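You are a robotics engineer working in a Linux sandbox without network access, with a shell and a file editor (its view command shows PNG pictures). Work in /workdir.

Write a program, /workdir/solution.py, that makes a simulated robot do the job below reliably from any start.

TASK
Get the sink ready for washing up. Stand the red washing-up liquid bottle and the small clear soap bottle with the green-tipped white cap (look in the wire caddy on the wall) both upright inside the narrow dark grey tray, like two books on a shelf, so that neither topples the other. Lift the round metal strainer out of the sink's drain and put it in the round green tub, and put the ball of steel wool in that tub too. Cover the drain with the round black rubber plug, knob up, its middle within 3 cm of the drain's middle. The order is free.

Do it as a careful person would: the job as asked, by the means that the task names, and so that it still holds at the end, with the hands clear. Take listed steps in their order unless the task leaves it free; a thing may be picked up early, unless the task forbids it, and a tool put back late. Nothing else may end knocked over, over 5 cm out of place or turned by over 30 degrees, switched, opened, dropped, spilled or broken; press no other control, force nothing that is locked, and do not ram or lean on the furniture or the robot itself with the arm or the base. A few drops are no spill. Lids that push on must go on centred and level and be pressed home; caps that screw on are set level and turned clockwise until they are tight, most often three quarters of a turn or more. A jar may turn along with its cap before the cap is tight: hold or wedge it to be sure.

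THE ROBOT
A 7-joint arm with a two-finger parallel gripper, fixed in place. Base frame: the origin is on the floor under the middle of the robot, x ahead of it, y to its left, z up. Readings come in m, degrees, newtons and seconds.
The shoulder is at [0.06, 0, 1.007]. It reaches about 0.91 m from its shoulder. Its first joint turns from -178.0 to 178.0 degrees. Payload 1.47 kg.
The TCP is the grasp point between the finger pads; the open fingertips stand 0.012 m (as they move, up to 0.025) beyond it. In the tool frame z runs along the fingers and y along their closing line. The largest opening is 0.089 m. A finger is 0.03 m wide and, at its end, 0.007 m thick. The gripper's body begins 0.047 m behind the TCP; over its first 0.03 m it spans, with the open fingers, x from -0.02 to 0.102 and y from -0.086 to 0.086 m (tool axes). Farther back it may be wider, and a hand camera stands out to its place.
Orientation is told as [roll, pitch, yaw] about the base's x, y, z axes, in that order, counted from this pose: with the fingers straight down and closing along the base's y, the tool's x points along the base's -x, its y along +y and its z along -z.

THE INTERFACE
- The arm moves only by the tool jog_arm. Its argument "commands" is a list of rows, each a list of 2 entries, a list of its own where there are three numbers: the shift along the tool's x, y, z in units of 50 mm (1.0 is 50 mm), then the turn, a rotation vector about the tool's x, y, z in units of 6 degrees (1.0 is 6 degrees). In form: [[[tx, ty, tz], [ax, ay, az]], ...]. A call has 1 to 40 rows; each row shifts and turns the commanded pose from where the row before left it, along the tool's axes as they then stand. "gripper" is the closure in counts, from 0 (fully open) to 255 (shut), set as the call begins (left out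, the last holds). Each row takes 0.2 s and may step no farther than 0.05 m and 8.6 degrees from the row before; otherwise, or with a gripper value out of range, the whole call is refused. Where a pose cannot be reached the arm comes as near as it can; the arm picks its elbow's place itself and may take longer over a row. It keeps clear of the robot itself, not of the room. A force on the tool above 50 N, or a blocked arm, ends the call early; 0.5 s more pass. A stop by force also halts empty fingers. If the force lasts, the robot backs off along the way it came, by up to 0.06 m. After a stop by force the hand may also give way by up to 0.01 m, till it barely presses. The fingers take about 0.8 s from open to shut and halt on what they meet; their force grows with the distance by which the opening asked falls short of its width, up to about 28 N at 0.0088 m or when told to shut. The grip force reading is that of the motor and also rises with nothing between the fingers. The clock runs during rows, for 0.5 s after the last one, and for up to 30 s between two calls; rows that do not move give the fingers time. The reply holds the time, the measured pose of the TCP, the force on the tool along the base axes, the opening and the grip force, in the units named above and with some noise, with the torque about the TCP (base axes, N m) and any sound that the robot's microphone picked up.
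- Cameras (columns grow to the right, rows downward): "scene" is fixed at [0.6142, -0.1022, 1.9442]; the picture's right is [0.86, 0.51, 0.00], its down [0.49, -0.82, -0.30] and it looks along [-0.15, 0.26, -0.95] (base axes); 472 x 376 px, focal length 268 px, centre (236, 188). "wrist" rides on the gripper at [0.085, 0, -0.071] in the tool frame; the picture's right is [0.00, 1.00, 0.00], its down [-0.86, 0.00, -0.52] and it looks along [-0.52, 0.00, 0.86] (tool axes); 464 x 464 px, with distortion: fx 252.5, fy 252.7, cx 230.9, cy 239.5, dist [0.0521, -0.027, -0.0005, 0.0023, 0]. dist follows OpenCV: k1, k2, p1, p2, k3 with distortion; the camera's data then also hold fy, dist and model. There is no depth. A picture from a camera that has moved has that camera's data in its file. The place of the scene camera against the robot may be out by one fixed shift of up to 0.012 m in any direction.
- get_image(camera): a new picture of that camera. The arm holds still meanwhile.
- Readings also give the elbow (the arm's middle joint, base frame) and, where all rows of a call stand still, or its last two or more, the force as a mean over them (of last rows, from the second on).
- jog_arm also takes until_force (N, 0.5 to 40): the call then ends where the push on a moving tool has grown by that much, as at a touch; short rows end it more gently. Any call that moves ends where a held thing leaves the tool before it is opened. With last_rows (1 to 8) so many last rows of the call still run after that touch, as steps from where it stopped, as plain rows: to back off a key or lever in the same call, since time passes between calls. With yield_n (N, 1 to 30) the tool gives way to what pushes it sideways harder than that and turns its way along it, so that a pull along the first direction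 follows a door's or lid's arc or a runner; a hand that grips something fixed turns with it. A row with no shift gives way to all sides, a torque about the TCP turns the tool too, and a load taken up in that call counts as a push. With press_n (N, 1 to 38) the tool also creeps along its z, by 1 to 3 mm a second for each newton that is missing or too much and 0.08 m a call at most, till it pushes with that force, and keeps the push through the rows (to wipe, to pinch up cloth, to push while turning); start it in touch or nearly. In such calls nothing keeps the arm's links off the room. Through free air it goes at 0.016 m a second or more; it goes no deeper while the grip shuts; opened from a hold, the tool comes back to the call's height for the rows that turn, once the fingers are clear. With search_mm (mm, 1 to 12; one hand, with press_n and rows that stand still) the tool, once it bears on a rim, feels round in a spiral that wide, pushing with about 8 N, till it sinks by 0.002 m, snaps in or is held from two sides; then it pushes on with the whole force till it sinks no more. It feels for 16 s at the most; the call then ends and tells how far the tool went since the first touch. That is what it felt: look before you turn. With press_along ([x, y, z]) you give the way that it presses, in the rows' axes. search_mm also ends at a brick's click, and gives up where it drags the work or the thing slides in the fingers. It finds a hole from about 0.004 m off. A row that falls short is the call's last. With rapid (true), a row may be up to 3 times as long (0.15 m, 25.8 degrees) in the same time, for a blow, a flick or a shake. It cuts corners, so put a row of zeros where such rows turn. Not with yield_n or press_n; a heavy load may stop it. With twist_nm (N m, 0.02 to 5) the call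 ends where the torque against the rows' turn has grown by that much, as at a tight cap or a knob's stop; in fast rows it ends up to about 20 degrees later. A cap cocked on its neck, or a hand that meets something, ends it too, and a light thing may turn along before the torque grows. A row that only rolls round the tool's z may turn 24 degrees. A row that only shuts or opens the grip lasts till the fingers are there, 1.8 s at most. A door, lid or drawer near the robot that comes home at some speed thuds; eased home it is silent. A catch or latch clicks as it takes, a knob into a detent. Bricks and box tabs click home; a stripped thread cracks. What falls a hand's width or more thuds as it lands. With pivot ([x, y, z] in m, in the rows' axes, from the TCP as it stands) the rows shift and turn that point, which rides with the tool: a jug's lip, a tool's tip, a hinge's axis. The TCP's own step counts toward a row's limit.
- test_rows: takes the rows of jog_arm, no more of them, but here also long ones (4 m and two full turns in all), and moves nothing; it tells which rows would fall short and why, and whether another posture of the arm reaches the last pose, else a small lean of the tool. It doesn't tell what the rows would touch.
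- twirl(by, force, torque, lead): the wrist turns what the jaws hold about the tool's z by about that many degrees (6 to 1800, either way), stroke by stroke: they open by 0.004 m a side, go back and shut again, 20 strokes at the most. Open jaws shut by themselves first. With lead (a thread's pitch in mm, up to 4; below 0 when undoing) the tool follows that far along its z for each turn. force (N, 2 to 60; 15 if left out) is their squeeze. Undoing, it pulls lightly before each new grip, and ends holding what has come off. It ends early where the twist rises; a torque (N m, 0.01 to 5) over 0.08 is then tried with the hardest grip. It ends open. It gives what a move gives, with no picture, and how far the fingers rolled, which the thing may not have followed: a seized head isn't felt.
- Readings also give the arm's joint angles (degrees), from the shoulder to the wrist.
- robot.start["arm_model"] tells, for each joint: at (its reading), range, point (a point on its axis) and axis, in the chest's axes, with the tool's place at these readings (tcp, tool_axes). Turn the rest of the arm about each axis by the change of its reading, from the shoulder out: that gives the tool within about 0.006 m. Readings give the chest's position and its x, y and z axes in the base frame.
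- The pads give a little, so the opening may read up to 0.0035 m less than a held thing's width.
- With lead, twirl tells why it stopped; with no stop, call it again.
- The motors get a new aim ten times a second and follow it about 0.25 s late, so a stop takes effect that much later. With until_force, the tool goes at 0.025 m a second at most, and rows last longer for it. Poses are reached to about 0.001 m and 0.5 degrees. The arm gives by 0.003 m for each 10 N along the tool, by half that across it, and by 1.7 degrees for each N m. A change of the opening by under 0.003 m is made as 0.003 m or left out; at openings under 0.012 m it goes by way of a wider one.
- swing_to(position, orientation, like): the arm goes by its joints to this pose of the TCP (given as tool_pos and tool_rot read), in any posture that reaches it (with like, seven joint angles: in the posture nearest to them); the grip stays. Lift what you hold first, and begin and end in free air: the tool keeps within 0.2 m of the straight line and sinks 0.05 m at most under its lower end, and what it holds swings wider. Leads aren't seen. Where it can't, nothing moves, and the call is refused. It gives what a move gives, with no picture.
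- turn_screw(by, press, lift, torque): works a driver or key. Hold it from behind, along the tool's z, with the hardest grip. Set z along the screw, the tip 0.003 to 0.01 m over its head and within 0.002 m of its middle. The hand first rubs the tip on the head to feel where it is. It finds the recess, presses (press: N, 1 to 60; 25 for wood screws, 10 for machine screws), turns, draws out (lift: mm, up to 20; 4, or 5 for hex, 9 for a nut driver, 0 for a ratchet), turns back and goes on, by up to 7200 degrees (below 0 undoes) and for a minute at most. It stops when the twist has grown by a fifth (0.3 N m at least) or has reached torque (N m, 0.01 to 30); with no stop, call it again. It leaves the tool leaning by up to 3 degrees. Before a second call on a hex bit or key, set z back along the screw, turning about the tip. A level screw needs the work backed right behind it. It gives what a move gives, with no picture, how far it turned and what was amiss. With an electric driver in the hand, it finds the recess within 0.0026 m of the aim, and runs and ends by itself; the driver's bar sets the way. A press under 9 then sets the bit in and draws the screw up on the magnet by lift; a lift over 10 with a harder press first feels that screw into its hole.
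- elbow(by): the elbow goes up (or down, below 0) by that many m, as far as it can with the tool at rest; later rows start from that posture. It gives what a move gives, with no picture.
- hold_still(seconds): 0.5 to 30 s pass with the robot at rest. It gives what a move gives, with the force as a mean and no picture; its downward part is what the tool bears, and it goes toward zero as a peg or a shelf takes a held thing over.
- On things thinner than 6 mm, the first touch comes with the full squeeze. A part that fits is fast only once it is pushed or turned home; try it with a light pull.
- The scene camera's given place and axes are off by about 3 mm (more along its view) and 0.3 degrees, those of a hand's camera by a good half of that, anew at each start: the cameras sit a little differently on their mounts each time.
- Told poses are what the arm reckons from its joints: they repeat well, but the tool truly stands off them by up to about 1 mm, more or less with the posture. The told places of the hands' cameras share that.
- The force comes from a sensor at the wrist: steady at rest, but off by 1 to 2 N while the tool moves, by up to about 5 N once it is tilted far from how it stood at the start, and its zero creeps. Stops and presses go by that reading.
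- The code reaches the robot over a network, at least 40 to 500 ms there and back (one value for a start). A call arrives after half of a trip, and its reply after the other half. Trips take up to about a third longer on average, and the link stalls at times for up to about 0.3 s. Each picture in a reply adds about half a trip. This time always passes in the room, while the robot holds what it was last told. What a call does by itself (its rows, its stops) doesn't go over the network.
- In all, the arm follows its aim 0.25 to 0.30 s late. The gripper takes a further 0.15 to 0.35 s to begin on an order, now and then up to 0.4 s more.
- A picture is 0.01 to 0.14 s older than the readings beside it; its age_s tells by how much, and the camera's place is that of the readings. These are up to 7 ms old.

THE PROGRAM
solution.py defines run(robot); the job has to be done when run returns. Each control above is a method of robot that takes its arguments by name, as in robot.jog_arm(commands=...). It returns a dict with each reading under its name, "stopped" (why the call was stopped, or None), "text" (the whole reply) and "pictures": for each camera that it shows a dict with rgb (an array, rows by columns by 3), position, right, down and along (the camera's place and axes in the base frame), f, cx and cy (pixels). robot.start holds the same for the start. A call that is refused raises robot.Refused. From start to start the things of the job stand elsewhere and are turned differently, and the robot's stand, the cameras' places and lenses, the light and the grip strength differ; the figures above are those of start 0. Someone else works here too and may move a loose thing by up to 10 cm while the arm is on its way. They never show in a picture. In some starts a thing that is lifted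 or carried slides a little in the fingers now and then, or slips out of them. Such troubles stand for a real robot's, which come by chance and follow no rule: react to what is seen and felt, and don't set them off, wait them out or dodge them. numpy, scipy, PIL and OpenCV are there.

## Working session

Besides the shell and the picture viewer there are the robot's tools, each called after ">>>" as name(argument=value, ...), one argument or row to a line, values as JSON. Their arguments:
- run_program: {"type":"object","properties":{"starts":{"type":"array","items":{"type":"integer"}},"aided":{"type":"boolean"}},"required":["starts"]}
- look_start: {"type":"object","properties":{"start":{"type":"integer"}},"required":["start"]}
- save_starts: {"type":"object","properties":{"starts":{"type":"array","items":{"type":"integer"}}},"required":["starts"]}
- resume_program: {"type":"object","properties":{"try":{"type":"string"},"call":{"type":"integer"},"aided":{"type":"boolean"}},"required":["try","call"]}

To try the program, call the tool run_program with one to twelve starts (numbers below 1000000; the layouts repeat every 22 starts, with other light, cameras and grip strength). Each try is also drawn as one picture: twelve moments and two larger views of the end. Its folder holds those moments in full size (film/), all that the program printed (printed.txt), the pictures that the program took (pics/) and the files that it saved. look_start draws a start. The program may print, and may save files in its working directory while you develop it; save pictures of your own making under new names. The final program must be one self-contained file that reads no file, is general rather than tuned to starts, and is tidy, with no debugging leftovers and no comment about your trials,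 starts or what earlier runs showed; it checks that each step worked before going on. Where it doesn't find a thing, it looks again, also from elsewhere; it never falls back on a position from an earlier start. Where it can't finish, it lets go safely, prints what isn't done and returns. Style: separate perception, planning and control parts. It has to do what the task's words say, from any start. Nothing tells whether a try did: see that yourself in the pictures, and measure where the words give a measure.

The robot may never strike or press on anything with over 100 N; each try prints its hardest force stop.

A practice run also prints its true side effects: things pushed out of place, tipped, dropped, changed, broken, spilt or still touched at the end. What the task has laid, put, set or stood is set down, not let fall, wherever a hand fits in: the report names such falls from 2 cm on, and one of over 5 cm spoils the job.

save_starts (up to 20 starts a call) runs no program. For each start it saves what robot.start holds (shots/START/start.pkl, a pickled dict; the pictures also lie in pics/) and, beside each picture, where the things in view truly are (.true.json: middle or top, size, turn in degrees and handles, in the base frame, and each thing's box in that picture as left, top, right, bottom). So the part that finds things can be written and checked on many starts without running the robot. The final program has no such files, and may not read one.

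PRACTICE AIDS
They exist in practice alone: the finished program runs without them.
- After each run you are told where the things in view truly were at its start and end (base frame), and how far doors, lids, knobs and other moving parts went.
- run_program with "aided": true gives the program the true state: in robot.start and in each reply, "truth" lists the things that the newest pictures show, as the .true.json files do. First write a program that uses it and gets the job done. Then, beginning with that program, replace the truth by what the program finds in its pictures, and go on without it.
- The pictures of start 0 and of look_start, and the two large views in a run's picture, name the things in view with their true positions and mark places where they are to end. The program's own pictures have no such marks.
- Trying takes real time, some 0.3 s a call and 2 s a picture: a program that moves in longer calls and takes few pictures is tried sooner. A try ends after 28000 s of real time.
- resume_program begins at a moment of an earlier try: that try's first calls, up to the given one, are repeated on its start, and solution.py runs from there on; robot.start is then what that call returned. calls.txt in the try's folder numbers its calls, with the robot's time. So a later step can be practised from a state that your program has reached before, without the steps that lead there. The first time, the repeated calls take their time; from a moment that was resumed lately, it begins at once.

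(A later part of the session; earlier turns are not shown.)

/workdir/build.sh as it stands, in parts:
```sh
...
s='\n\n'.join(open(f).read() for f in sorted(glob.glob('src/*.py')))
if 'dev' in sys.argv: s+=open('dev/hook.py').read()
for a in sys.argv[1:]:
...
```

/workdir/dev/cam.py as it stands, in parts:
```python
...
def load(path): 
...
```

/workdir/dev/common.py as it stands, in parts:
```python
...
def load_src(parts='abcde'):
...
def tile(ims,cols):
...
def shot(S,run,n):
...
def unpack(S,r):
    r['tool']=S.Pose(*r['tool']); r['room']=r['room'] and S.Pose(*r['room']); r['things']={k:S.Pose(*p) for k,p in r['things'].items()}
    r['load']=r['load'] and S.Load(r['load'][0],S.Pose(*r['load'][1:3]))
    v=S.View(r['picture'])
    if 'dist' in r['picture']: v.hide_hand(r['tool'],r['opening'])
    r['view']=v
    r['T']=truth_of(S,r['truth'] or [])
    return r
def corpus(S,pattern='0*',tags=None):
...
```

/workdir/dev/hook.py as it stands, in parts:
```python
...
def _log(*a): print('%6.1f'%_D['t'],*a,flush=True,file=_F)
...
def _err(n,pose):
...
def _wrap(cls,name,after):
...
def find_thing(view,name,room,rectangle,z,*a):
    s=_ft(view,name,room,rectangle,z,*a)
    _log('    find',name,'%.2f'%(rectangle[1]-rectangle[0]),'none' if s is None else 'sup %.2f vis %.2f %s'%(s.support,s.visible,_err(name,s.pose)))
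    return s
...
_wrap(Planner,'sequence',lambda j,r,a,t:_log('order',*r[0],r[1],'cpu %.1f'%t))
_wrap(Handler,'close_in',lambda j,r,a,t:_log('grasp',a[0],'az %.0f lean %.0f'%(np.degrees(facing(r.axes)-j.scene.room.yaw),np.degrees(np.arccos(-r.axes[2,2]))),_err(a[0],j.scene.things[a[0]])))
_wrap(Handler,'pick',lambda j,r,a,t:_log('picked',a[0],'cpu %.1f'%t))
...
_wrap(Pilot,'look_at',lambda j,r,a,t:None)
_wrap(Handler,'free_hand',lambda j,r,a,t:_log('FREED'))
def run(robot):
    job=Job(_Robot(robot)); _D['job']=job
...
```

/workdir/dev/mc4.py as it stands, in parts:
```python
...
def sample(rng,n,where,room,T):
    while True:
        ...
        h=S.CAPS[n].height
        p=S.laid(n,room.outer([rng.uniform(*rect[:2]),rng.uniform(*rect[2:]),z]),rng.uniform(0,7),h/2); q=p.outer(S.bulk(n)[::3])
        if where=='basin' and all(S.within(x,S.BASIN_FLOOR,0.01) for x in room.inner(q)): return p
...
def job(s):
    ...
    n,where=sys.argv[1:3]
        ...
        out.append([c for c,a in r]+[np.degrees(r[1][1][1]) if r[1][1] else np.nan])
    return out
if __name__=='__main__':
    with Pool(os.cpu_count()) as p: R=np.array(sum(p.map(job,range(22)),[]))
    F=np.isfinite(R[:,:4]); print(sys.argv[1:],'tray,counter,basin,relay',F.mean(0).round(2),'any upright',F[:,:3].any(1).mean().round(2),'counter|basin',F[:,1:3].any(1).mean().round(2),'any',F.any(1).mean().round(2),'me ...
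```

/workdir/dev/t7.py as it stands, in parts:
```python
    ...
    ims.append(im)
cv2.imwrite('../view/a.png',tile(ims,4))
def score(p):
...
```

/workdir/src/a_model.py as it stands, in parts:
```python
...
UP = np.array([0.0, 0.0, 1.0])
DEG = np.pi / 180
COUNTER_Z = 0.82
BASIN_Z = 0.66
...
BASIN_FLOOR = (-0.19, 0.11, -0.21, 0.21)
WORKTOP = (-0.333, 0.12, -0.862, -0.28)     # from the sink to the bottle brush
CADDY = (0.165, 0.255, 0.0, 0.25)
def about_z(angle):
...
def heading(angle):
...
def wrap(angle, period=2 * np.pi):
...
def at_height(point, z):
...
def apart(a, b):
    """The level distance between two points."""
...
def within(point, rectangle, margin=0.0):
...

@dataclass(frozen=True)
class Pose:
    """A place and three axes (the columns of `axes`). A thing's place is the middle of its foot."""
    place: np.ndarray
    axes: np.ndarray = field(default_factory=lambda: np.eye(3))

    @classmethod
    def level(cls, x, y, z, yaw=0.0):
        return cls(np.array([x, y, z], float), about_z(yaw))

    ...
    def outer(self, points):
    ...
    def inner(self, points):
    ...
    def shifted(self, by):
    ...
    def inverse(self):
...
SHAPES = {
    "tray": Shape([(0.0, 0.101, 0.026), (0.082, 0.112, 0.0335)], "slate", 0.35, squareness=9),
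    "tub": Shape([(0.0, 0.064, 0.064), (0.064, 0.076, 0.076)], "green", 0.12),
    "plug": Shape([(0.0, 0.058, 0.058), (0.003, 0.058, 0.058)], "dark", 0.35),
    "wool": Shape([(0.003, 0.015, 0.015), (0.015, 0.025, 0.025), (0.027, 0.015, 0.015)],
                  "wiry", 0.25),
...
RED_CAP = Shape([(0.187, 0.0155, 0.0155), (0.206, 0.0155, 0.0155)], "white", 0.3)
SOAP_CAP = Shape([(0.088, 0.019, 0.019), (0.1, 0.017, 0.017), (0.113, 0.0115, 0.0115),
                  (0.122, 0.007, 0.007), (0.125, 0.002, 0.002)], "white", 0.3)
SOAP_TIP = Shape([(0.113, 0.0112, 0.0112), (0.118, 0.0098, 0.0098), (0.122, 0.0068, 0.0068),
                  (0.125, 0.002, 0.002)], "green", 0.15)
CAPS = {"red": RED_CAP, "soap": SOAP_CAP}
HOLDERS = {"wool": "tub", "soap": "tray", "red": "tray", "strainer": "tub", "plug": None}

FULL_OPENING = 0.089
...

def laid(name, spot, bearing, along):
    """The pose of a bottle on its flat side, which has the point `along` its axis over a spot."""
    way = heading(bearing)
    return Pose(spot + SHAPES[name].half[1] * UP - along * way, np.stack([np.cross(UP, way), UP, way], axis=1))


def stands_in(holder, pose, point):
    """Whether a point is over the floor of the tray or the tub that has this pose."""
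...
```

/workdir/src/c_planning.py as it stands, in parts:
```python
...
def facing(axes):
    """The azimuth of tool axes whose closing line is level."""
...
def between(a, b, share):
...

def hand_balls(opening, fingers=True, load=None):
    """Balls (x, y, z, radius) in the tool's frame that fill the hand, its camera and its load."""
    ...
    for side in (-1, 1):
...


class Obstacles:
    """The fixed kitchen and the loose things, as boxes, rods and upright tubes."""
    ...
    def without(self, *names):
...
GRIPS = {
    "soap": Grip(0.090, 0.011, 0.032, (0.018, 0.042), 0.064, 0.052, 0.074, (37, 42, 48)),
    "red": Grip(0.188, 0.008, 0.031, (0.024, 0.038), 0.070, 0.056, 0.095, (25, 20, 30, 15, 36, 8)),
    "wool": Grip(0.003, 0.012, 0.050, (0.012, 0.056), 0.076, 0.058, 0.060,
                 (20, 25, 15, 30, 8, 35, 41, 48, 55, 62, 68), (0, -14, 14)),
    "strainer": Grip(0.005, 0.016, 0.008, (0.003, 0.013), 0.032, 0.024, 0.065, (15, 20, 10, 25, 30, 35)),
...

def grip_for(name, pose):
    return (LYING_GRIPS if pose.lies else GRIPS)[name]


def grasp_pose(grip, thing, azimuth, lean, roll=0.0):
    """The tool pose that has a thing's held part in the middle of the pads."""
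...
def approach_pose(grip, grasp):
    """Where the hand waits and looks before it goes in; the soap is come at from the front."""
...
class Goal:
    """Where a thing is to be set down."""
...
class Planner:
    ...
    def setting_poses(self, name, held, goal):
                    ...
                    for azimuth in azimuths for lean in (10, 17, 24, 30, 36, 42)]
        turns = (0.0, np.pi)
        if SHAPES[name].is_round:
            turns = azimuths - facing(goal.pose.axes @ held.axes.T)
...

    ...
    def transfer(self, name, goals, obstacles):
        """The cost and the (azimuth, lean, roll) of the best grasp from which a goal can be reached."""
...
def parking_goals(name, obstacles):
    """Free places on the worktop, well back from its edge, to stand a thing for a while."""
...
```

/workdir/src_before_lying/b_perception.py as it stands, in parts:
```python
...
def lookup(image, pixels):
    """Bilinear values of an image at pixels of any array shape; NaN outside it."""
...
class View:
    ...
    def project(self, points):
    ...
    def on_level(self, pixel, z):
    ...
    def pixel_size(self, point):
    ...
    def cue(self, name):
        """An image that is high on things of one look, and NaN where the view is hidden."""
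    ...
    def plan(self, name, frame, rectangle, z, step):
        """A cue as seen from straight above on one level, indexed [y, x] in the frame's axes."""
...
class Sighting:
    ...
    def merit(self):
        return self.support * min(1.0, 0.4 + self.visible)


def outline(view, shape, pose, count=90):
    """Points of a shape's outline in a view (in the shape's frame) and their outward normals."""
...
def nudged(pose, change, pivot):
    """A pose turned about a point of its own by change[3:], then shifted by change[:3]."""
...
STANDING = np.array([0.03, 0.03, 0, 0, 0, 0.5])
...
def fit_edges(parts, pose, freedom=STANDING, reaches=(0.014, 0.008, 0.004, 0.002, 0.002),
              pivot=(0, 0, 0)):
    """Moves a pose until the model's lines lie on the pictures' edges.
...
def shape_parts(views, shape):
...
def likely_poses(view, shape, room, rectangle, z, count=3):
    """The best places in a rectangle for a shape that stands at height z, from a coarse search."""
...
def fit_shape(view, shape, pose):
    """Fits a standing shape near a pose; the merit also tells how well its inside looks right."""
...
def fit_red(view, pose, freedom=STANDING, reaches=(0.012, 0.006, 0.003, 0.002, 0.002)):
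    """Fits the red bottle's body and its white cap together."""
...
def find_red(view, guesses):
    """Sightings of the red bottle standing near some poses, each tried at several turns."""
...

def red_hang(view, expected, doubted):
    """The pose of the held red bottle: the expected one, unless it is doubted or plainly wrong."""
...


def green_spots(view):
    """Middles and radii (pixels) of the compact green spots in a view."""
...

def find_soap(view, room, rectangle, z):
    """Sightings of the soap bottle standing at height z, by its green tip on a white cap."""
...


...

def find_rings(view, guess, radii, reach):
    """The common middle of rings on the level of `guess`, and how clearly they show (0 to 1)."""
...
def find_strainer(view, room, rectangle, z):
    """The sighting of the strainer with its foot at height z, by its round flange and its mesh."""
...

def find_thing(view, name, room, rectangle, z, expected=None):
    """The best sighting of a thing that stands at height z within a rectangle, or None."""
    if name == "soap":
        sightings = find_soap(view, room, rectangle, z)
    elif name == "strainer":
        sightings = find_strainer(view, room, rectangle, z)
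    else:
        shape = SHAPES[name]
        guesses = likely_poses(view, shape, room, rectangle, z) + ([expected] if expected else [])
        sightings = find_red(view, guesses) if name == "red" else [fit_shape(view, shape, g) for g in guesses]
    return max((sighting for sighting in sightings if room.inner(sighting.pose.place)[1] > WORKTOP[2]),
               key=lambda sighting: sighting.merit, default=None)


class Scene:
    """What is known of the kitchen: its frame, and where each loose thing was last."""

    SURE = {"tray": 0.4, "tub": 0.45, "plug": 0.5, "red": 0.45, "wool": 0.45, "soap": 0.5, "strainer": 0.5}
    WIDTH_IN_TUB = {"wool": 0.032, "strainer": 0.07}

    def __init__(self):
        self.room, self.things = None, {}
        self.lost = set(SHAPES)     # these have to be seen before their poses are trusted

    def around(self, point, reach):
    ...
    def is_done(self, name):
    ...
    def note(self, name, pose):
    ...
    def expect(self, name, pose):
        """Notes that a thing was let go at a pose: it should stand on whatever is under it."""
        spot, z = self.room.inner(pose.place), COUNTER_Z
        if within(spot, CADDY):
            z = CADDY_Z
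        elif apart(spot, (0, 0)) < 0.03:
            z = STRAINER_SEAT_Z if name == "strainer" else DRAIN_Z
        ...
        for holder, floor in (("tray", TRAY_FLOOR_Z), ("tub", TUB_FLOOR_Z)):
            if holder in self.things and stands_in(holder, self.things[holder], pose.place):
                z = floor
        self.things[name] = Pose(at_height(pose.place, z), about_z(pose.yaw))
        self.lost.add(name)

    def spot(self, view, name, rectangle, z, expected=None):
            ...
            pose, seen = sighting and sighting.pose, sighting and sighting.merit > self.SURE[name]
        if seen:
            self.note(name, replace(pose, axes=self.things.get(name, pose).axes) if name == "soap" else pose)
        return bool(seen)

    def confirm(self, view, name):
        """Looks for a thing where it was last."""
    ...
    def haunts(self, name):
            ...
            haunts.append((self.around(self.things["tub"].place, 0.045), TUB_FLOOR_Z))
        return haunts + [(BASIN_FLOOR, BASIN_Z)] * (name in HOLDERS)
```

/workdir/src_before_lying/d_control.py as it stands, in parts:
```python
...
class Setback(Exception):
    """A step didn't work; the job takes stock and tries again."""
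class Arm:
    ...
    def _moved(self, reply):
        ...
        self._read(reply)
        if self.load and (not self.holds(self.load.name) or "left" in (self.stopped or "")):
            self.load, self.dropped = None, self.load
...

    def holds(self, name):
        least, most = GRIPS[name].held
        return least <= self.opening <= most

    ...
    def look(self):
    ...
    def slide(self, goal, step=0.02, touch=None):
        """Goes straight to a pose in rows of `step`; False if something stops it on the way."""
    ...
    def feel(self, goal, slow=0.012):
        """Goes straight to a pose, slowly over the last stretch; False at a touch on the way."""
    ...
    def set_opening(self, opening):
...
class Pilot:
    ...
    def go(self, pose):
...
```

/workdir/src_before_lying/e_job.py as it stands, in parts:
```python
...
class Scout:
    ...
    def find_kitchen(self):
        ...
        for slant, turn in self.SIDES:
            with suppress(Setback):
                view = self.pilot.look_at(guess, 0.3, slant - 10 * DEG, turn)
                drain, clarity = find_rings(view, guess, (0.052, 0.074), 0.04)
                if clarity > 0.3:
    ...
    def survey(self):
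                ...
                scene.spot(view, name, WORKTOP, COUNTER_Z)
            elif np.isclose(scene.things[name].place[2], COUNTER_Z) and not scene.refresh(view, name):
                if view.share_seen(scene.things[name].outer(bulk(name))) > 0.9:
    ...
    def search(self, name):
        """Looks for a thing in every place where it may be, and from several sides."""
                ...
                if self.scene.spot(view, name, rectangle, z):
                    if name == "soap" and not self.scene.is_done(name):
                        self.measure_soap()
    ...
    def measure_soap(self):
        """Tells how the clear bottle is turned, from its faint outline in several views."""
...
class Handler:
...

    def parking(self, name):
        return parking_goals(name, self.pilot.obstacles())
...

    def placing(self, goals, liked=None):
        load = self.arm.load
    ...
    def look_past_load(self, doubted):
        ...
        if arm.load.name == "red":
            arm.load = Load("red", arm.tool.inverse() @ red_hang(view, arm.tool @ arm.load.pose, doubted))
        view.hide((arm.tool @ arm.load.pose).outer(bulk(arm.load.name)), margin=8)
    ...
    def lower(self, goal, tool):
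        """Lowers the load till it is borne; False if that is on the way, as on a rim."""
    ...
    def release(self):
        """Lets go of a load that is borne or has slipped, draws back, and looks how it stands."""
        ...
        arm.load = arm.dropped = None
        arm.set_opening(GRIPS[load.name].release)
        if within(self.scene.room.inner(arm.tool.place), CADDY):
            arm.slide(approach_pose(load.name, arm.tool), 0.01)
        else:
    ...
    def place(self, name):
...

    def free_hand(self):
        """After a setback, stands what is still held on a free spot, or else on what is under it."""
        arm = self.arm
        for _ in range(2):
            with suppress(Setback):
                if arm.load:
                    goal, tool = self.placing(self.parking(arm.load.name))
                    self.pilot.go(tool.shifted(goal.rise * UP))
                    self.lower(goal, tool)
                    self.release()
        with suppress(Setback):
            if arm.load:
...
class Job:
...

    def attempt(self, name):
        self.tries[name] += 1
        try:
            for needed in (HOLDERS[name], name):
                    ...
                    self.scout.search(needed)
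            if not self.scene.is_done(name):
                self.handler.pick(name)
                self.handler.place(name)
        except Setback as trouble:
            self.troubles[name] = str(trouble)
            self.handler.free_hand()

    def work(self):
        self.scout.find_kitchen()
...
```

```bash
cd /workdir && python3 - <<'P'
def sub(f,a,b,n=1):
    s=open(f).read(); assert s.count(a)==n,(f,a,s.count(a)); open(f,'w').write(s.replace(a,b))
def cut(f,a,b,new):
    s=open(f).read(); i=s.index(a); j=s.index(b,i); open(f,'w').write(s[:i]+new+s[j:])
A,B,C,D,E=['src/'+n for n in ('a_model.py','b_perception.py','c_planning.py','d_control.py','e_job.py')]
sub(A,'''CAPS = {"red": RED_CAP, "soap": SOAP_CAP}
''','''CAPS = {"red": RED_CAP, "soap": SOAP_CAP}
MARKS = {"red": 0.092, "soap": 0.117}       # a bottle is looked for by this point of its axis
''')
sub(A,'''def laid(name, spot, bearing, along):
    """The pose of a bottle on its flat side, which has the point `along` its axis over a spot."""
    way = heading(bearing)
    return Pose(spot + SHAPES[name].half[1] * UP - along * way, np.stack([np.cross(UP, way), UP, way], axis=1))
''','''def laid(name, spot, bearing):
    """The pose of a bottle that lies on its flat side with its mark over a spot."""
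    way = heading(bearing)
    return Pose(spot + SHAPES[name].half[1] * UP - MARKS[name] * way,
                np.stack([np.cross(UP, way), UP, way], axis=1))


def footing(name, pose):
    """The spot on which a thing stands, or over which a lying bottle has its mark."""
    return pose.outer(MARKS[name] * UP) - SHAPES[name].half[1] * UP if pose.lies else pose.place
''')
cut(B,'def red_hang','def red_hang','''def find_lying_red(view, room, rectangle, z):
    """Sightings of the red bottle lying at height z, tried every way round on the largest red patch."""
    step, area = 0.004, np.array(rectangle) + [-0.1, 0.1, -0.1, 0.1]
    red = np.nan_to_num(view.plan("red", room, area, z + SHAPES["red"].half[1], step)) > 0.22
    patches = cv2.findContours(red.astype(np.uint8), cv2.RETR_EXTERNAL, cv2.CHAIN_APPROX_NONE)[0]
    patch = max(patches, key=cv2.contourArea, default=None)
    if patch is None or cv2.contourArea(cv2.convexHull(patch)) * step ** 2 < 0.005:
        return []
    spot = room.outer([*(area[::2] + step * np.array(cv2.minEnclosingCircle(patch)[0])), z])
    return [fit_red(view, laid("red", spot, bearing)) for bearing in np.arange(0, 360, 20) * DEG]


''')
cut(B,'def find_soap','def find_rings','''def outline_grain(view, shape, pose):
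    """How well a picture's faint edges, of either sign, run along a shape's outline (-1 to 1)."""
    grey = view.cue("grey")
    points, normals = outline(view, shape, pose)
    pixels = view.project(pose.outer(points))
    across, lengthwise = (
        np.stack([lookup(grey, pixels + (d + 1) * way) - lookup(grey, pixels + (d - 1) * way)
                  for d in (-1.5, 0, 1.5)]) for way in (normals, normals[:, ::-1] * [1, -1]))
    grain = (across ** 2 - lengthwise ** 2) / (across ** 2 + lengthwise ** 2 + 0.05 ** 2)
    return float(np.nanmean(grain)) if np.isfinite(grain).any() else 0.0


def turn_soap(views, pose):
    """The clear bottle's pose, turned about its tip to where its outline shows best in some views."""
    shapes, turns = [SHAPES["soap"], SOAP_CAP], np.arange(0, 360, 4)
    if not pose.lies:
        shapes, turns = shapes[:1], turns[turns < 180]
        views = [view.without(pose.outer(SOAP_CAP.points)) for view in views]
    poses = [nudged(pose, [0, 0, 0, 0, 0, turn * DEG], MARKS["soap"] * UP) for turn in turns]
    return max(poses, key=lambda pose: sum(outline_grain(view, shape, pose)
                                           for view, shape in product(views, shapes)))


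def find_soap(view, room, rectangle, z, like):
    """Sightings of the soap bottle on the level z, by its green tip on a white cap.

    It is taken to be turned like the given pose; one that lies may have turned any way.
    """
    sightings, rise = [], like.outer(MARKS["soap"] * UP)[2] - footing("soap", like)[2]
    for middle, radius in green_spots(view):
        tip = view.on_level(middle, z + rise)
        if within(room.inner(tip), rectangle, 0.02) and 0.007 < radius * view.pixel_size(tip) < 0.016:
            pose = like.shifted(at_height(tip, z) - footing("soap", like))
            if like.lies and apart(pose.place, like.place) > 0.02:
                pose = turn_soap([view], pose)
            sighting = fit_edges(shape_parts([view], SOAP_TIP), pose, STANDING * [1, 1, 0, 0, 0, 0],
                                 (0.004, 0.002, 0.002))
            collar = sighting.pose.outer(SOAP_CAP.rings[1] * [0.95, 0.95, 1])
            collar = view.project(collar[np.argsort(np.linalg.norm(collar - view.eye, axis=1))[:12]])
            tint = np.abs(lookup(view.cue("green"), collar)) + np.maximum(lookup(view.cue("red"), collar), 0)
            sightings.append(replace(sighting, support=sighting.support * np.mean(~(tint > 0.15))))
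    return sightings


''')
cut(B,'def find_thing','class Scene','''def find_thing(view, name, room, rectangle, z, expected=None):
    """The best sighting of a thing on the level z within a rectangle, or None.

    A bottle may also lie there, unless it is expected to stand.
    """
    stands = not (expected and expected.lies)
    lies = name in CAPS and z in (COUNTER_Z, BASIN_Z) and (expected is None or expected.lies)
    if name == "soap":
        likes = [expected] if expected else [room] + [laid(name, room.place, 0.0)] * lies
        sightings = [sighting for like in likes for sighting in find_soap(view, room, rectangle, z, like)]
    elif name == "strainer":
        sightings = find_strainer(view, room, rectangle, z)
    elif stands:
        shape = SHAPES[name]
        guesses = likely_poses(view, shape, room, rectangle, z) + ([expected] if expected else [])
        sightings = find_red(view, guesses) if name == "red" else [fit_shape(view, shape, g) for g in guesses]
        sightings += find_lying_red(view, room, rectangle, z) if lies else []
    else:
        sightings = [fit_red(view, expected)]
    return max((sighting for sighting in sightings if room.inner(sighting.pose.place)[1] > WORKTOP[2]),
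               key=lambda sighting: sighting.merit - 0.05 * sighting.pose.lies, default=None)


''')
P
cat > dev/e10.py <<'P'
from common import *
S=load_src('abc')
for r in corpus(S,sys.argv[1]):
    if 'soap' not in r['T'] or r['load'] or not r['room']: continue
    t=[t for t in r['truth'] if t['name']=='dish soap bottle'][0]; c=np.array(t['centre'])
    if t['tilt']<45: continue
    v=r['view']; room=r['room']
    st=S.find_soap(v,room,S.BASIN_FLOOR,S.BASIN_Z,room); ly=S.find_soap(v,room,S.BASIN_FLOOR,S.BASIN_Z,S.laid('soap',room.place,0.))
    b=max(ly,key=lambda s:s.merit,default=None)
    print(r['id'],'d %.2f'%np.linalg.norm(v.eye-c),'stand',[round(s.merit,2) for s in st],'lie',[round(s.merit,2) for s in ly],b and (((b.pose.outer([0,0,0.052])-c)*1000).round(0),round(np.degrees(b.pose.bearing))),t['yaw'])
P
cd dev; python3 e10.py '012_start[23][81]' | awk 'NR<=16 || NR%4==0' | cut -c1-120 | head -48
```

```text
012_28:010 d 0.67 stand [] lie [] None -76.0
012_28:011 d 0.80 stand [] lie [] None -76.0
012_28:012 d 0.33 stand [] lie [] None -76.0
012_28:013 d 0.60 stand [] lie [] None -76.0
012_28:014 d 0.72 stand [] lie [] None -76.0
012_28:015 d 0.87 stand [] lie [] None -76.0
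012_28:016 d 0.35 stand [] lie [] None -76.0
012_28:017 d 0.31 stand [] lie [] None -76.0
012_28:018 d 0.57 stand [] lie [] None -76.0
012_28:019 d 0.72 stand [] lie [] None -76.0
012_28:020 d 0.86 stand [] lie [] None -76.0
012_28:021 d 0.34 stand [np.float64(0.19)] lie [np.float64(1.0)] (array([-5.,  4.,  1.]), -164) -76.0
012_28:022 d 0.30 stand [] lie [] None -76.0
012_28:023 d 0.59 stand [] lie [] None -76.0
012_28:024 d 0.63 stand [] lie [] None -76.0
012_28:025 d 0.79 stand [] lie [] None -76.0
012_28:029 d 0.60 stand [] lie [] None -76.0
012_28:033 d 0.31 stand [] lie [] None -76.0
012_28:037 d 0.34 stand [np.float64(0.2)] lie [np.float64(1.0)] (array([-4.,  4.,  1.]), -164) -76.0
012_28:041 d 0.79 stand [] lie [] None -76.0
012_28:045 d 0.60 stand [] lie [] None -76.0
012_28:049 d 0.31 stand [] lie [] None -76.0
012_28:053 d 0.34 stand [np.float64(0.2)] lie [np.float64(1.0)] (array([-5.,  5.,  1.]), -164) -76.0
012_28:057 d 0.79 stand [] lie [] None -76.0
012_28:061 d 0.60 stand [] lie [] None -76.0
012_28:065 d 0.31 stand [] lie [] None -76.0
012_28:069 d 0.34 stand [np.float64(0.2)] lie [np.float64(1.0)] (array([-4.,  5.,  1.]), -164) -76.0
012_28:073 d 0.79 stand [] lie [] None -76.0
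012_28:077 d 0.60 stand [] lie [] None -76.0
012_28:081 d 0.31 stand [] lie [] None -76.0
012_28:085 d 0.34 stand [np.float64(0.2)] lie [np.float64(1.0)] (array([-4.,  4.,  1.]), -164) -76.0
012_28:089 d 0.79 stand [] lie [] None -76.0
012_28:093 d 0.82 stand [] lie [] None -76.0
012_28:099 d 0.75 stand [] lie [] None -76.0
012_28:105 d 0.94 stand [] lie [] None -76.0
012_28:111 d 0.92 stand [] lie [] None -76.0
012_28:115 d 0.25 stand [] lie [] None -76.0
012_31:016 d 0.65 stand [] lie [] None 172.0
012_31:020 d 0.80 stand [] lie [] None 172.0
012_31:024 d 0.54 stand [] lie [np.float64(0.61)] (array([-1.,  9.,  0.]), 84) 172.0
012_31:028 d 0.68 stand [] lie [] None 172.0
012_31:032 d 0.31 stand [] lie [np.float64(0.44)] (array([2., 6., 0.]), 84) 172.0
012_31:036 d 0.34 stand [] lie [np.float64(0.42)] (array([-1.,  6.,  0.]), 80) 172.0
012_31:040 d 0.42 stand [] lie [] None 172.0
012_31:044 d 0.36 stand [] lie [np.float64(0.48)] (array([3., 5., 0.]), 80) 172.0
012_31:048 d 0.80 stand [] lie [] None 172.0
012_31:052 d 0.54 stand [] lie [] None 172.0
012_31:056 d 0.68 stand [] lie [] None 172.0
```

```bash
cd /workdir/dev && python3 - <<'P'
from common import *
S=load_src('abc')
ims=[]
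for run,ns in (('012_start28',(12,16,17,21,22,115)),('012_start31',(18,22,26,27,30,32))):
  for n in ns:
    r=shot(S,run,n); t=[t for t in r['truth'] if t['name']=='dish soap bottle']
    if not t: ims.append(np.zeros((260,260,3),np.uint8)); continue
    t=t[0]; c=np.array(t['centre']); v=r['view']; b=np.radians(t['yaw']-90); p=S.laid('soap',S.at_height(c,0.66)+0.065*S.heading(b),b); q=v.project(p.outer([0,0,0.07])); k=2
    im=cv2.warpAffine(np.ascontiguousarray(r['picture']['rgb'][:,:,::-1]),np.array([[k,0,130-k*q[0]],[0,k,130-k*q[1]]]),(260,260),flags=cv2.INTER_CUBIC)
    for x in v.project(p.outer([[0,0,0],[0,0,0.117]])): cv2.circle(im,tuple(((x-q)*k+130).astype(int).tolist()),1,(0,0,255),-1)
    cv2.putText(im,str(n),(4,14),0,0.5,(0,255,255)); ims.append(im)
    tip=v.project(p.outer([0,0,0.119])); print(n,S.lookup(v.cue('green'),tip[None]).round(2),[round(rad*v.pixel_size(c)*1000,1) for m,rad in S.green_spots(v) if np.linalg.norm(m-tip)<20],end='; ')
cv2.imwrite('../view/a.png',tile(ims,4))
P
```

```text
12 [nan] []; 16 [0.05] []; 17 [nan] []; 21 [0.51] [np.float64(12.4)]; 22 [nan] []; 115 [0.03] []; 18 [0.04] [np.float64(8.9)]; 22 [0.03] []; 26 [0.03] []; 27 [nan] []; 30 [0.04] [np.float64(9.4)]; 32 [0.03] [np.float64(8.4)]; 
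```

View /workdir/view/a.png

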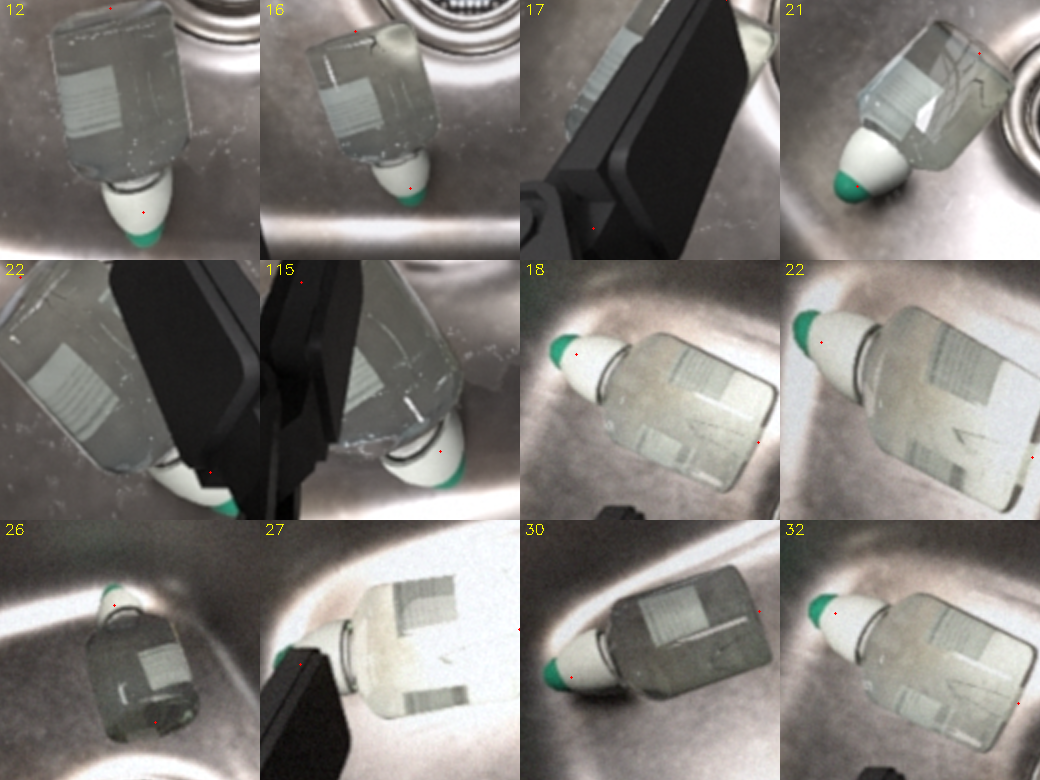

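```bash
cd /workdir && python3 - <<'P'
def sub(f,a,b,n=1):
    s=open(f).read(); assert s.count(a)==n,(f,a,s.count(a)); open(f,'w').write(s.replace(a,b))
def cut(f,a,b,new):
    s=open(f).read(); i=s.index(a); j=s.index(b,i); open(f,'w').write(s[:i]+new+s[j:])
A,B,C,D,E=['src/'+n for n in ('a_model.py','b_perception.py','c_planning.py','d_control.py','e_job.py')]
old=open('src_before_lying/b_perception.py').read()
cut(B,'def find_lying_red','def red_hang','')
cut(B,'def outline_grain','def find_rings',old[old.index('def find_soap'):old.index('def find_rings')].rstrip()+'''


def fit_lying(view, name, pose):
    """Fits a lying bottle near a pose; the clear one's outline may be lighter or darker than the floor."""
    if name == "red":
        return fit_red(view, pose)
    body, cap = SHAPES[name], SOAP_CAP
    sighting = Sighting(pose, 0.0, 0.0)
    for stage in ((0.012, 0.007), (0.004, 0.002, 0.002)):
        neck = sighting.pose.outer(np.vstack([cap.rings[0], body.rings[-1]]))
        parts = [(view.without(neck), "grey", 0.14, lambda v, p: outline(v, body, p), True),
                 (view.without(neck), "white", 0.2, lambda v, p: outline(v, cap, p, 30), True)]
        sighting = fit_edges(parts, sighting.pose, STANDING, stage, pivot=MARKS[name] * UP)
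    tip = view.project(sighting.pose.outer(np.vstack([SOAP_TIP.points, SOAP_TIP.points + 0.006 * UP])))
    return replace(sighting, support=sighting.support * (np.sum(lookup(view.cue("green"), tip) > 0.13) > 10))


def find_lying(view, name, room, rectangle, z):
    """Sightings of a bottle lying on the level z, tried every way round on each patch of its colour."""
    cue, level, least, most = ("red", 0.22, 0.06, 0.13) if name == "red" else ("green", 0.15, 0.003, 0.016)
    step, area = 0.0015, np.array(rectangle) + [-0.1, 0.1, -0.1, 0.1]
    coloured = np.nan_to_num(view.plan(cue, room, area, z + SHAPES[name].half[1], step)) > level
    sightings = []
    for patch in cv2.findContours(coloured.astype(np.uint8), cv2.RETR_EXTERNAL, cv2.CHAIN_APPROX_NONE)[0]:
        middle, radius = cv2.minEnclosingCircle(patch)
        spot = area[::2] + step * np.array(middle)
        if least < step * radius < most and within(spot, rectangle, 0.03):
            sightings += [fit_lying(view, name, laid(name, room.outer([*spot, z]), bearing))
                          for bearing in np.arange(0, 360, 15) * DEG]
    return sightings


''')
cut(B,'def find_thing','class Scene','''def find_thing(view, name, room, rectangle, z, expected=None):
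    """The best sighting of a thing on the level z within a rectangle, or None.

    A bottle may stand or lie there, unless one of the two is expected.
    """
    if expected and expected.lies:
        sightings = [fit_lying(view, name, expected)]
    elif name == "soap":
        sightings = find_soap(view, room, rectangle, z)
    elif name == "strainer":
        sightings = find_strainer(view, room, rectangle, z)
    else:
        shape = SHAPES[name]
        guesses = likely_poses(view, shape, room, rectangle, z) + ([expected] if expected else [])
        sightings = find_red(view, guesses) if name == "red" else [fit_shape(view, shape, g) for g in guesses]
    if name in CAPS and expected is None and np.isclose(z, (COUNTER_Z, BASIN_Z)).any():
        sightings += find_lying(view, name, room, rectangle, z)
    return max((sighting for sighting in sightings if room.inner(sighting.pose.place)[1] > WORKTOP[2]),
               key=lambda sighting: sighting.merit - 0.05 * sighting.pose.lies, default=None)


''')
sub(A,'"soap": 0.117}','"soap": 0.12}')
P
cat > dev/e10.py <<'P'
from common import *
S=load_src('abc')
ims=[]
for run,ns in (('012_start28',(12,16,17,21,22,115)),('012_start31',(18,22,26,27,30,32))):
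  for n in ns:
    r=shot(S,run,n); t=[t for t in r['truth'] if t['name']=='dish soap bottle'][0]; c=np.array(t['centre']); v=r['view']; room=r['room']
    t0=time.time(); ly=S.find_lying(v,'soap',room,S.BASIN_FLOOR,S.BASIN_Z); dt=time.time()-t0
    b=np.radians(t['yaw']-90); p=S.laid('soap',S.at_height(c,0.66)+0.068*S.heading(b),b)
    def f(s): e=p.inner(s.pose.outer([0,0,0.104]))*1000; return 'm %.2f v %.2f across %.0f along %.0f yaw %.0f'%(s.merit,s.visible,e[0],e[2]-104,np.degrees(S.wrap(s.pose.bearing-b)))
    best=max(ly,key=lambda s:s.merit,default=None); wrong=[s.merit for s in ly if abs(S.wrap(s.pose.bearing-b))>0.3]
    e=S.fit_lying(v,'soap',p.shifted([0.004,-0.003,0]))
    print(n,best and f(best),'wrong %.2f'%max(wrong,default=0),'| exp',f(e),'%.1fs'%dt)
    q=v.project(p.outer([0,0,0.07])); k=2
    im=cv2.warpAffine(np.ascontiguousarray(r['picture']['rgb'][:,:,::-1]),np.array([[k,0,130-k*q[0]],[0,k,130-k*q[1]]]),(260,260),flags=cv2.INTER_CUBIC)
    for sh in (S.SHAPES['soap'],S.SOAP_CAP):
        for x in v.project(e.pose.outer(S.outline(v,sh,e.pose,50)[0])): cv2.circle(im,tuple(((x-q)*k+130).astype(int).tolist()),1,(0,0,255),-1)
    if n in(12,16,21,18,22,26,30,32) and (run,n)!=('012_start28',22): ims.append(im)
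cv2.imwrite('../view/a.png',tile(ims,4))
P
cd dev; python3 e10.py
```

```text
12 None wrong 0.00 | exp m 0.00 v 0.63 across 3 along 3 yaw 3 0.0s
16 m 0.76 v 0.74 across -2 along 2 yaw -2 wrong 0.52 | exp m 0.77 v 0.74 across -2 along 2 yaw -2 0.2s
17 None wrong 0.00 | exp m 0.00 v 0.21 across 10 along -4 yaw 2 0.0s
21 m 0.69 v 0.78 across -2 along 2 yaw -1 wrong 0.52 | exp m 0.66 v 0.77 across -1 along 2 yaw -0 0.2s
22 None wrong 0.00 | exp m 0.00 v 0.40 across -2 along -6 yaw -1 0.0s
115 m 0.53 v 0.33 across -5 along 9 yaw -3 wrong 0.43 | exp m 0.53 v 0.33 across 3 along 1 yaw 1 0.2s
18 m 0.54 v 0.74 across 2 along 5 yaw 12 wrong 0.48 | exp m 0.78 v 0.75 across -0 along 3 yaw 0 0.2s
22 m 0.81 v 0.74 across -2 along 4 yaw -1 wrong 0.46 | exp m 0.82 v 0.74 across -2 along 4 yaw -1 0.2s
26 m 0.78 v 0.65 across -2 along 11 yaw -1 wrong 0.48 | exp m 0.87 v 0.67 across -2 along 4 yaw -2 0.2s
27 None wrong 0.00 | exp m 0.00 v 0.66 across -1 along -9 yaw -1 0.0s
30 m 0.77 v 0.76 across -2 along 3 yaw -1 wrong 0.57 | exp m 0.83 v 0.74 across -6 along 4 yaw -3 0.2s
32 m 0.82 v 0.75 across 2 along 3 yaw 2 wrong 0.50 | exp m 0.74 v 0.75 across 0 along 3 yaw 0 0.2s
```

View /workdir/view/a.png

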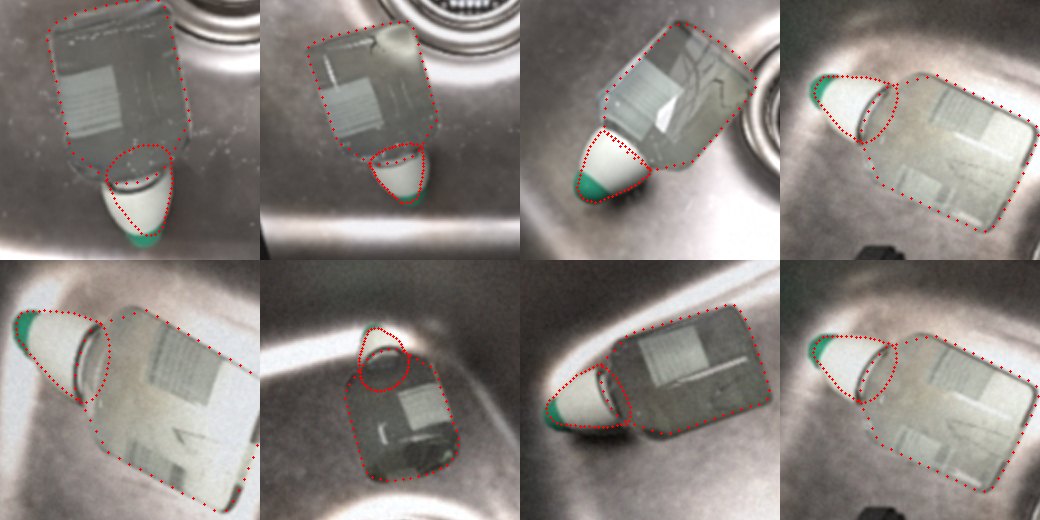

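```bash
cd /workdir && python3 - <<'P'
def sub(f,a,b,n=1):
    s=open(f).read(); assert s.count(a)==n,(f,a,s.count(a)); open(f,'w').write(s.replace(a,b))
def cut(f,a,b,new):
    s=open(f).read(); i=s.index(a); j=s.index(b,i); open(f,'w').write(s[:i]+new+s[j:])
A,B,C,D,E=['src/'+n for n in ('a_model.py','b_perception.py','c_planning.py','d_control.py','e_job.py')]
sub(B,"np.arange(0, 360, 15) * DEG]","np.arange(0, 360, 10) * DEG]")
sub(B,'''        return self.support * min(1.0, 0.4 + self.visible)''','''        return self.support * min(1.0, 0.4 + self.visible) * (0.85 if self.pose.lies else 1.0)''')
sub(B,"sighting.merit - 0.05 * sighting.pose.lies","sighting.merit")
sub(B,'''it should stand on whatever is under it."""
        spot, z = self.room.inner(pose.place), COUNTER_Z''','''it should rest on whatever is under it."""
        foot = footing(name, pose)
        spot, z = self.room.inner(foot), COUNTER_Z''')
sub(B,'''        elif apart(spot, (0, 0)) < 0.03:''','''        elif apart(spot, (0, 0)) < 0.03 and name not in CAPS:''')
sub(B,'''stands_in(holder, self.things[holder], pose.place):
                z = floor
        self.things[name] = Pose(at_height(pose.place, z), about_z(pose.yaw))
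''','''stands_in(holder, self.things[holder], foot):
                z = floor
        foot = at_height(foot, z)
        self.things[name] = laid(name, foot, pose.bearing) if pose.lies else Pose(foot, about_z(pose.yaw))
''')
sub(A,'''    return pose.outer(MARKS[name] * UP) - SHAPES[name].half[1] * UP if pose.lies else pose.place''','''    return pose.outer(MARKS[name] * UP) - SHAPES[name].half[1] * UP if pose.lies else pose.place''')
sub(B,'''        if seen:
            self.note(name, replace(pose, axes=self.things.get(name, pose).axes) if name == "soap" else pose)
''','''        if seen:
            before = self.things.get(name, pose)
            turn_unseen = name == "soap" and not (pose.lies or before.lies)
            self.note(name, replace(pose, axes=before.axes) if turn_unseen else pose)
''')
cut(B,'    def confirm(self','        if name == "soap":\n            haunts','''    def last_spot(self, name, reach):
        """A rectangle about the place where a thing was last, and the height of its floor."""
        foot = footing(name, self.things[name])
        return self.around(foot, reach), foot[2]

    def confirm(self, view, name):
        """Looks for a thing where it was last."""
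        return self.spot(view, name, *self.last_spot(name, 0.02), self.things[name])

    def refresh(self, view, name):
        """Looks for a thing where it was last, and then further round."""
        return self.confirm(view, name) or self.spot(view, name, *self.last_spot(name, 0.12))

    def haunts(self, name):
        """Where a thing may be: rectangles and their heights, the likeliest first."""
        haunts = [self.last_spot(name, 0.11)] if name in self.things else []
''')
sub(B,'''        return haunts + [(BASIN_FLOOR, BASIN_Z)] * (name in HOLDERS)''','''        haunts += [(BASIN_FLOOR, BASIN_Z)] * (name in HOLDERS)
        return sorted(haunts, key=lambda haunt: abs(haunt[1] - haunts[0][1]) > 0.05)''')
# planning
cut(C,'@dataclass(frozen=True)\nclass Load','def hand_balls','')
sub(C,'''def grip_for(''','''@dataclass(frozen=True)
class Load:
    """A thing in the hand, its pose in the tool's frame, and the grip on it."""
    name: str
    pose: Pose
    grip: Grip


def grip_for(''')
sub(C,'''        turns = (0.0, np.pi)
''','''        turns = (0.0,) if goal.pose.lies else (0.0, np.pi)
''')
s=open(C).read()
open(C,'w').write(s.rstrip()+'''


def laying_goals(name, room):
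    """Places in the basin where a bottle that lies awkwardly can be laid, to be taken up better."""
    return [Goal(laid(name, room.outer([-0.125, along * (MARKS[name] - CAPS[name].height / 2), BASIN_Z]),
                      room.yaw + along * np.pi / 2), 0.04) for along in (1, -1)]
''')
# control
sub(D,"not self.holds(self.load.name)","not self.holds(self.load.grip)")
sub(D,'''    def holds(self, name):
        least, most = GRIPS[name].held
''','''    def holds(self, grip):
        least, most = grip.held
''')
# job
sub(E,'''name == "soap" and not self.scene.is_done(name):''','''name == "soap" and not (self.scene.is_done(name) or self.scene.things[name].lies):''')
sub(E,'''elif np.isclose(scene.things[name].place[2], COUNTER_Z) and not''','''elif np.isclose(footing(name, scene.things[name])[2], COUNTER_Z) and not''')
cut(E,'    def parking(self','    def placing(self','''    def resting_places(self, name):
        """Sets of goals to put a thing aside, the better first: upright, or else lying in the basin."""
        places = [parking_goals(name, self.pilot.obstacles())]
        return places + [laying_goals(name, self.scene.room)] if name in CAPS else places

    def choose_grasp(self, name):
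        """The angles of a grasp that gets a thing to its goal, or at least to a better place."""
        obstacles, places = self.pilot.obstacles(), self.resting_places(name)
        for goals in places if self.scene.things[name].lies else (self.goals(name), places[0]):
            if angles := self.planner.transfer(name, goals, obstacles)[1]:
                return angles
        self.scene.lost.add(name)
        raise Setback(f"the {name} can't be reached")

    def is_at(self, name, pose):
        """Whether a new picture shows a thing close to a pose."""
        if not self.scene.confirm(self.arm.look(), name):
            self.scene.lost.add(name)
        return (name not in self.scene.lost
                and apart(footing(name, pose), footing(name, self.scene.things[name])) < 0.008)

    def close_in(self, name):
        """Brings the open hand in on a thing, looking as it goes; gives the grip and the grasp."""
        arm, things = self.arm, self.scene.things
        for _ in range(5):
            pose, grip, angles = things[name], grip_for(name, things[name]), self.choose_grasp(name)
            arm.set_opening(grip.opening)
            self.pilot.go(approach_pose(grip, grasp_pose(grip, pose, *angles)))
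            if self.is_at(name, pose):
                grasp = grasp_pose(grip, things[name], *angles)
                arm.slide(approach_pose(grip, grasp))
                arm.slide(between(arm.tool, grasp, 0.5), 0.005, arm.TOUCH)
                if self.is_at(name, things[name]):
                    return grip, grasp_pose(grip, things[name], *angles)
                arm.slide(approach_pose(grip, grasp))
            if name in self.scene.lost:
                self.scout.search(name)
            elif grip is GRIPS["soap"]:
                self.scout.measure_soap()
        raise Setback(f"the {name} doesn't stay put")

    def pick(self, name):
        arm = self.arm
        grip, grasp = self.close_in(name)
        arm.feel(grasp)
        slack = 0.01 if self.scene.things[name].lies else 0.005
        if np.linalg.norm(arm.tool.place - grasp.place) < slack:
            arm.set_opening(0.0)
        if np.linalg.norm(arm.tool.place - grasp.place) > slack + 0.001 or not arm.holds(grip):
            arm.set_opening(grip.opening)
            arm.slide(approach_pose(grip, grasp))
            raise Setback(f"the fingers missed the {name}")
        thing = self.scene.things.pop(name)
        self.scene.lost.add(name)
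        held = arm.tool.inverse() @ thing
        arm.load = Load(name, Pose(held.place * [1, 0, 1], held.axes), grip)
        if not arm.slide(arm.tool.shifted(grip.lift * UP), 0.006, 8.0):
            arm.feel(grasp)
            self.release()
            raise Setback(f"the {name} is caught")
        if within(self.scene.room.inner(thing.place), CADDY):
            arm.slide(arm.tool.shifted(-0.11 * self.scene.room.axes[:, 0]), 0.015)

''')
sub(E,'''            arm.load = Load("red", arm.tool.inverse() @ red_hang(view, arm.tool @ arm.load.pose, doubted))''','''            hang = red_hang(view, arm.tool @ arm.load.pose, doubted)
            arm.load = replace(arm.load, pose=arm.tool.inverse() @ hang)''')
sub(E,"arm.set_opening(GRIPS[load.name].release)","arm.set_opening(load.grip.release)")
sub(E,"approach_pose(load.name, arm.tool)","approach_pose(load.grip, arm.tool)")
cut(E,'    def free_hand(self','        with suppress(Setback):\n            if arm.load:\n                arm.feel','''    def free_hand(self):
        """Sets what is held down on a free spot, or else on what is under it."""
        arm = self.arm
        for goals in 2 * self.resting_places(arm.load.name) if arm.load else ():
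            with suppress(Setback):
                if arm.load:
                    goal, tool = self.placing(goals)
                    self.pilot.go(tool.shifted(goal.rise * UP))
                    self.lower(goal, tool)
                    self.release()
''')
sub(E,'''            if not self.scene.is_done(name):
                self.handler.pick(name)
                self.handler.place(name)
        except Setback as trouble:
            self.troubles[name] = str(trouble)
            self.handler.free_hand()
''','''            if not self.scene.is_done(name):
                self.handler.pick(name)
                if self.arm.load.grip is GRIPS[name]:
                    self.handler.place(name)
        except Setback as trouble:
            self.troubles[name] = str(trouble)
        self.handler.free_hand()
''')
sub(E,'''    def attempt(self, name):
''','''    def attempt(self, name):
        """One try at a step; a bottle that lies is only stood up, for the next try to take it."""
''')
sub('dev/common.py',"S.Pose(*r['load'][1:3]))","S.Pose(*r['load'][1:3]),None)")
sub('dev/hook.py',"_wrap(Handler,'close_in',lambda j,r,a,t:_log('grasp',a[0],'az %.0f lean %.0f'%(np.degrees(facing(r.axes)-j.scene.room.yaw),np.degrees(np.arccos(-r.axes[2,2])))","_wrap(Handler,'close_in',lambda j,r,a,t:_log('grasp',a[0],'az %.0f lean %.0f'%(np.degrees(facing(r[1].axes)-j.scene.room.yaw),np.degrees(np.arccos(-r[1].axes[2,2])))")
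sub('dev/hook.py',"_wrap(Handler,'free_hand',lambda j,r,a,t:_log('FREED'))\n","_wrap(Handler,'placing',lambda j,r,a,t:r[0].rise<0.045 and _log('ASIDE',j.scene.room.inner(r[0].pose.place).round(3),'lies',r[0].pose.lies,'az %.0f lean %.0f'%(np.degrees(facing(r[1].axes)-j.scene.room.yaw),np.degrees(np.arccos(-r[1].axes[2,2])))))\n")
sub('dev/hook.py',"'sup %.2f vis %.2f %s'%(s.support,s.visible,_err(name,s.pose))","'sup %.2f vis %.2f %s'%(s.support,s.visible,_err(name,s.pose))+(' LIES' if s.pose.lies else '')")
P
sed -i 's/S.laid(n,room.outer(\[rng.uniform(\*rect\[:2\]),rng.uniform(\*rect\[2:\]),z\]),rng.uniform(0,7),h\/2)/S.laid(n,room.outer([rng.uniform(*rect[:2]),rng.uniform(*rect[2:]),z]),rng.uniform(0,7))/' dev/mc4.py
python3 - <<'P'
s=open('/workdir/dev/mc4.py').read()
i=s.index("        bas=["); j=s.index("    return out")
s=s[:i]+'''        rest=S.laying_goals(n,room)
        r=[P.transfer(n,S.parking_goals(n,ob),ob)[0],P.transfer(n,rest,ob)[0]]
        for g in rest:
            o=S.Obstacles(room,{**th,n:g.pose}); r.append(P.transfer(n,S.parking_goals(n,o),o)[0] if k==0 else np.nan)
        out.append(r)
        if len(sys.argv)>4 and not np.isfinite(r[:2]).any(): print(s,room.inner(S.footing(n,th[n])),round(np.degrees(th[n].bearing-room.yaw)))
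'''+s[j:]
s=s[:s.index("    F=np.isfinite")]+'''    F=np.isfinite(R); print(sys.argv[1:],'direct',F[:,0].mean().round(2),'any',F[:,:2].any(1).mean().round(2),'after relay',[F[~np.isnan(R[:,k]),k].mean().round(2) for k in (2,3)])
'''
open('/workdir/dev/mc4.py','w').write(s)
P
cd dev; export OMP_NUM_THREADS=1; python3 mc4.py soap basin 4 v; python3 mc4.py red counter 3 v; python3 mc4.py red basin 2; cd ..; ./build.sh dev
```

```text
15 [-0.0235  0.1855  0.66  ] 7
15 [ 0.0768 -0.0463  0.66  ] 93
16 [0.1055 0.0686 0.66  ] 66
['soap', 'basin', '4', 'v'] direct 0.72 any 0.97 after relay [np.float64(1.0), np.float64(1.0)]
0 [-0.0734 -0.4217  0.82  ] -187
0 [-0.0286 -0.5136  0.82  ] 79
1 [-0.1104 -0.3223  0.82  ] 58
2 [-0.0394 -0.7018  0.82  ] 42
2 [-0.1598 -0.3118  0.82  ] -123
6 [-0.262  -0.7267  0.82  ] -19
6 [-0.2623 -0.6661  0.82  ] -161
7 [-0.2222 -0.6149  0.82  ] -10
8 [-0.0731 -0.6496  0.82  ] 9
12 [-0.2091 -0.6654  0.82  ] -91
13 [ 0.0741 -0.6212  0.82  ] -34
14 [-0.0577 -0.4188  0.82  ] 160
14 [-0.0494 -0.7361  0.82  ] 62
18 [-0.026  -0.6934  0.82  ] 7
19 [-0.0581 -0.337   0.82  ] 19
3 [-0.2657 -0.5739  0.82  ] -153
3 [-0.1421 -0.4859  0.82  ] -64
3 [-0.0385 -0.6183  0.82  ] 1
9 [-0.0008 -0.6622  0.82  ] 25
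10 [-0.108  -0.6049  0.82  ] 113
15 [-0.0935 -0.3263  0.82  ] 7
15 [-0.2085 -0.6592  0.82  ] 16
16 [ 0.0028 -0.683   0.82  ] 31
16 [-0.0677 -0.583   0.82  ] 23
['red', 'counter', '3', 'v'] direct 0.64 any 0.64 after relay [np.float64(1.0), np.float64(1.0)]
['red', 'basin', '2'] direct 0.95 any 0.95 after relay [np.float64(1.0), np.float64(1.0)]
```

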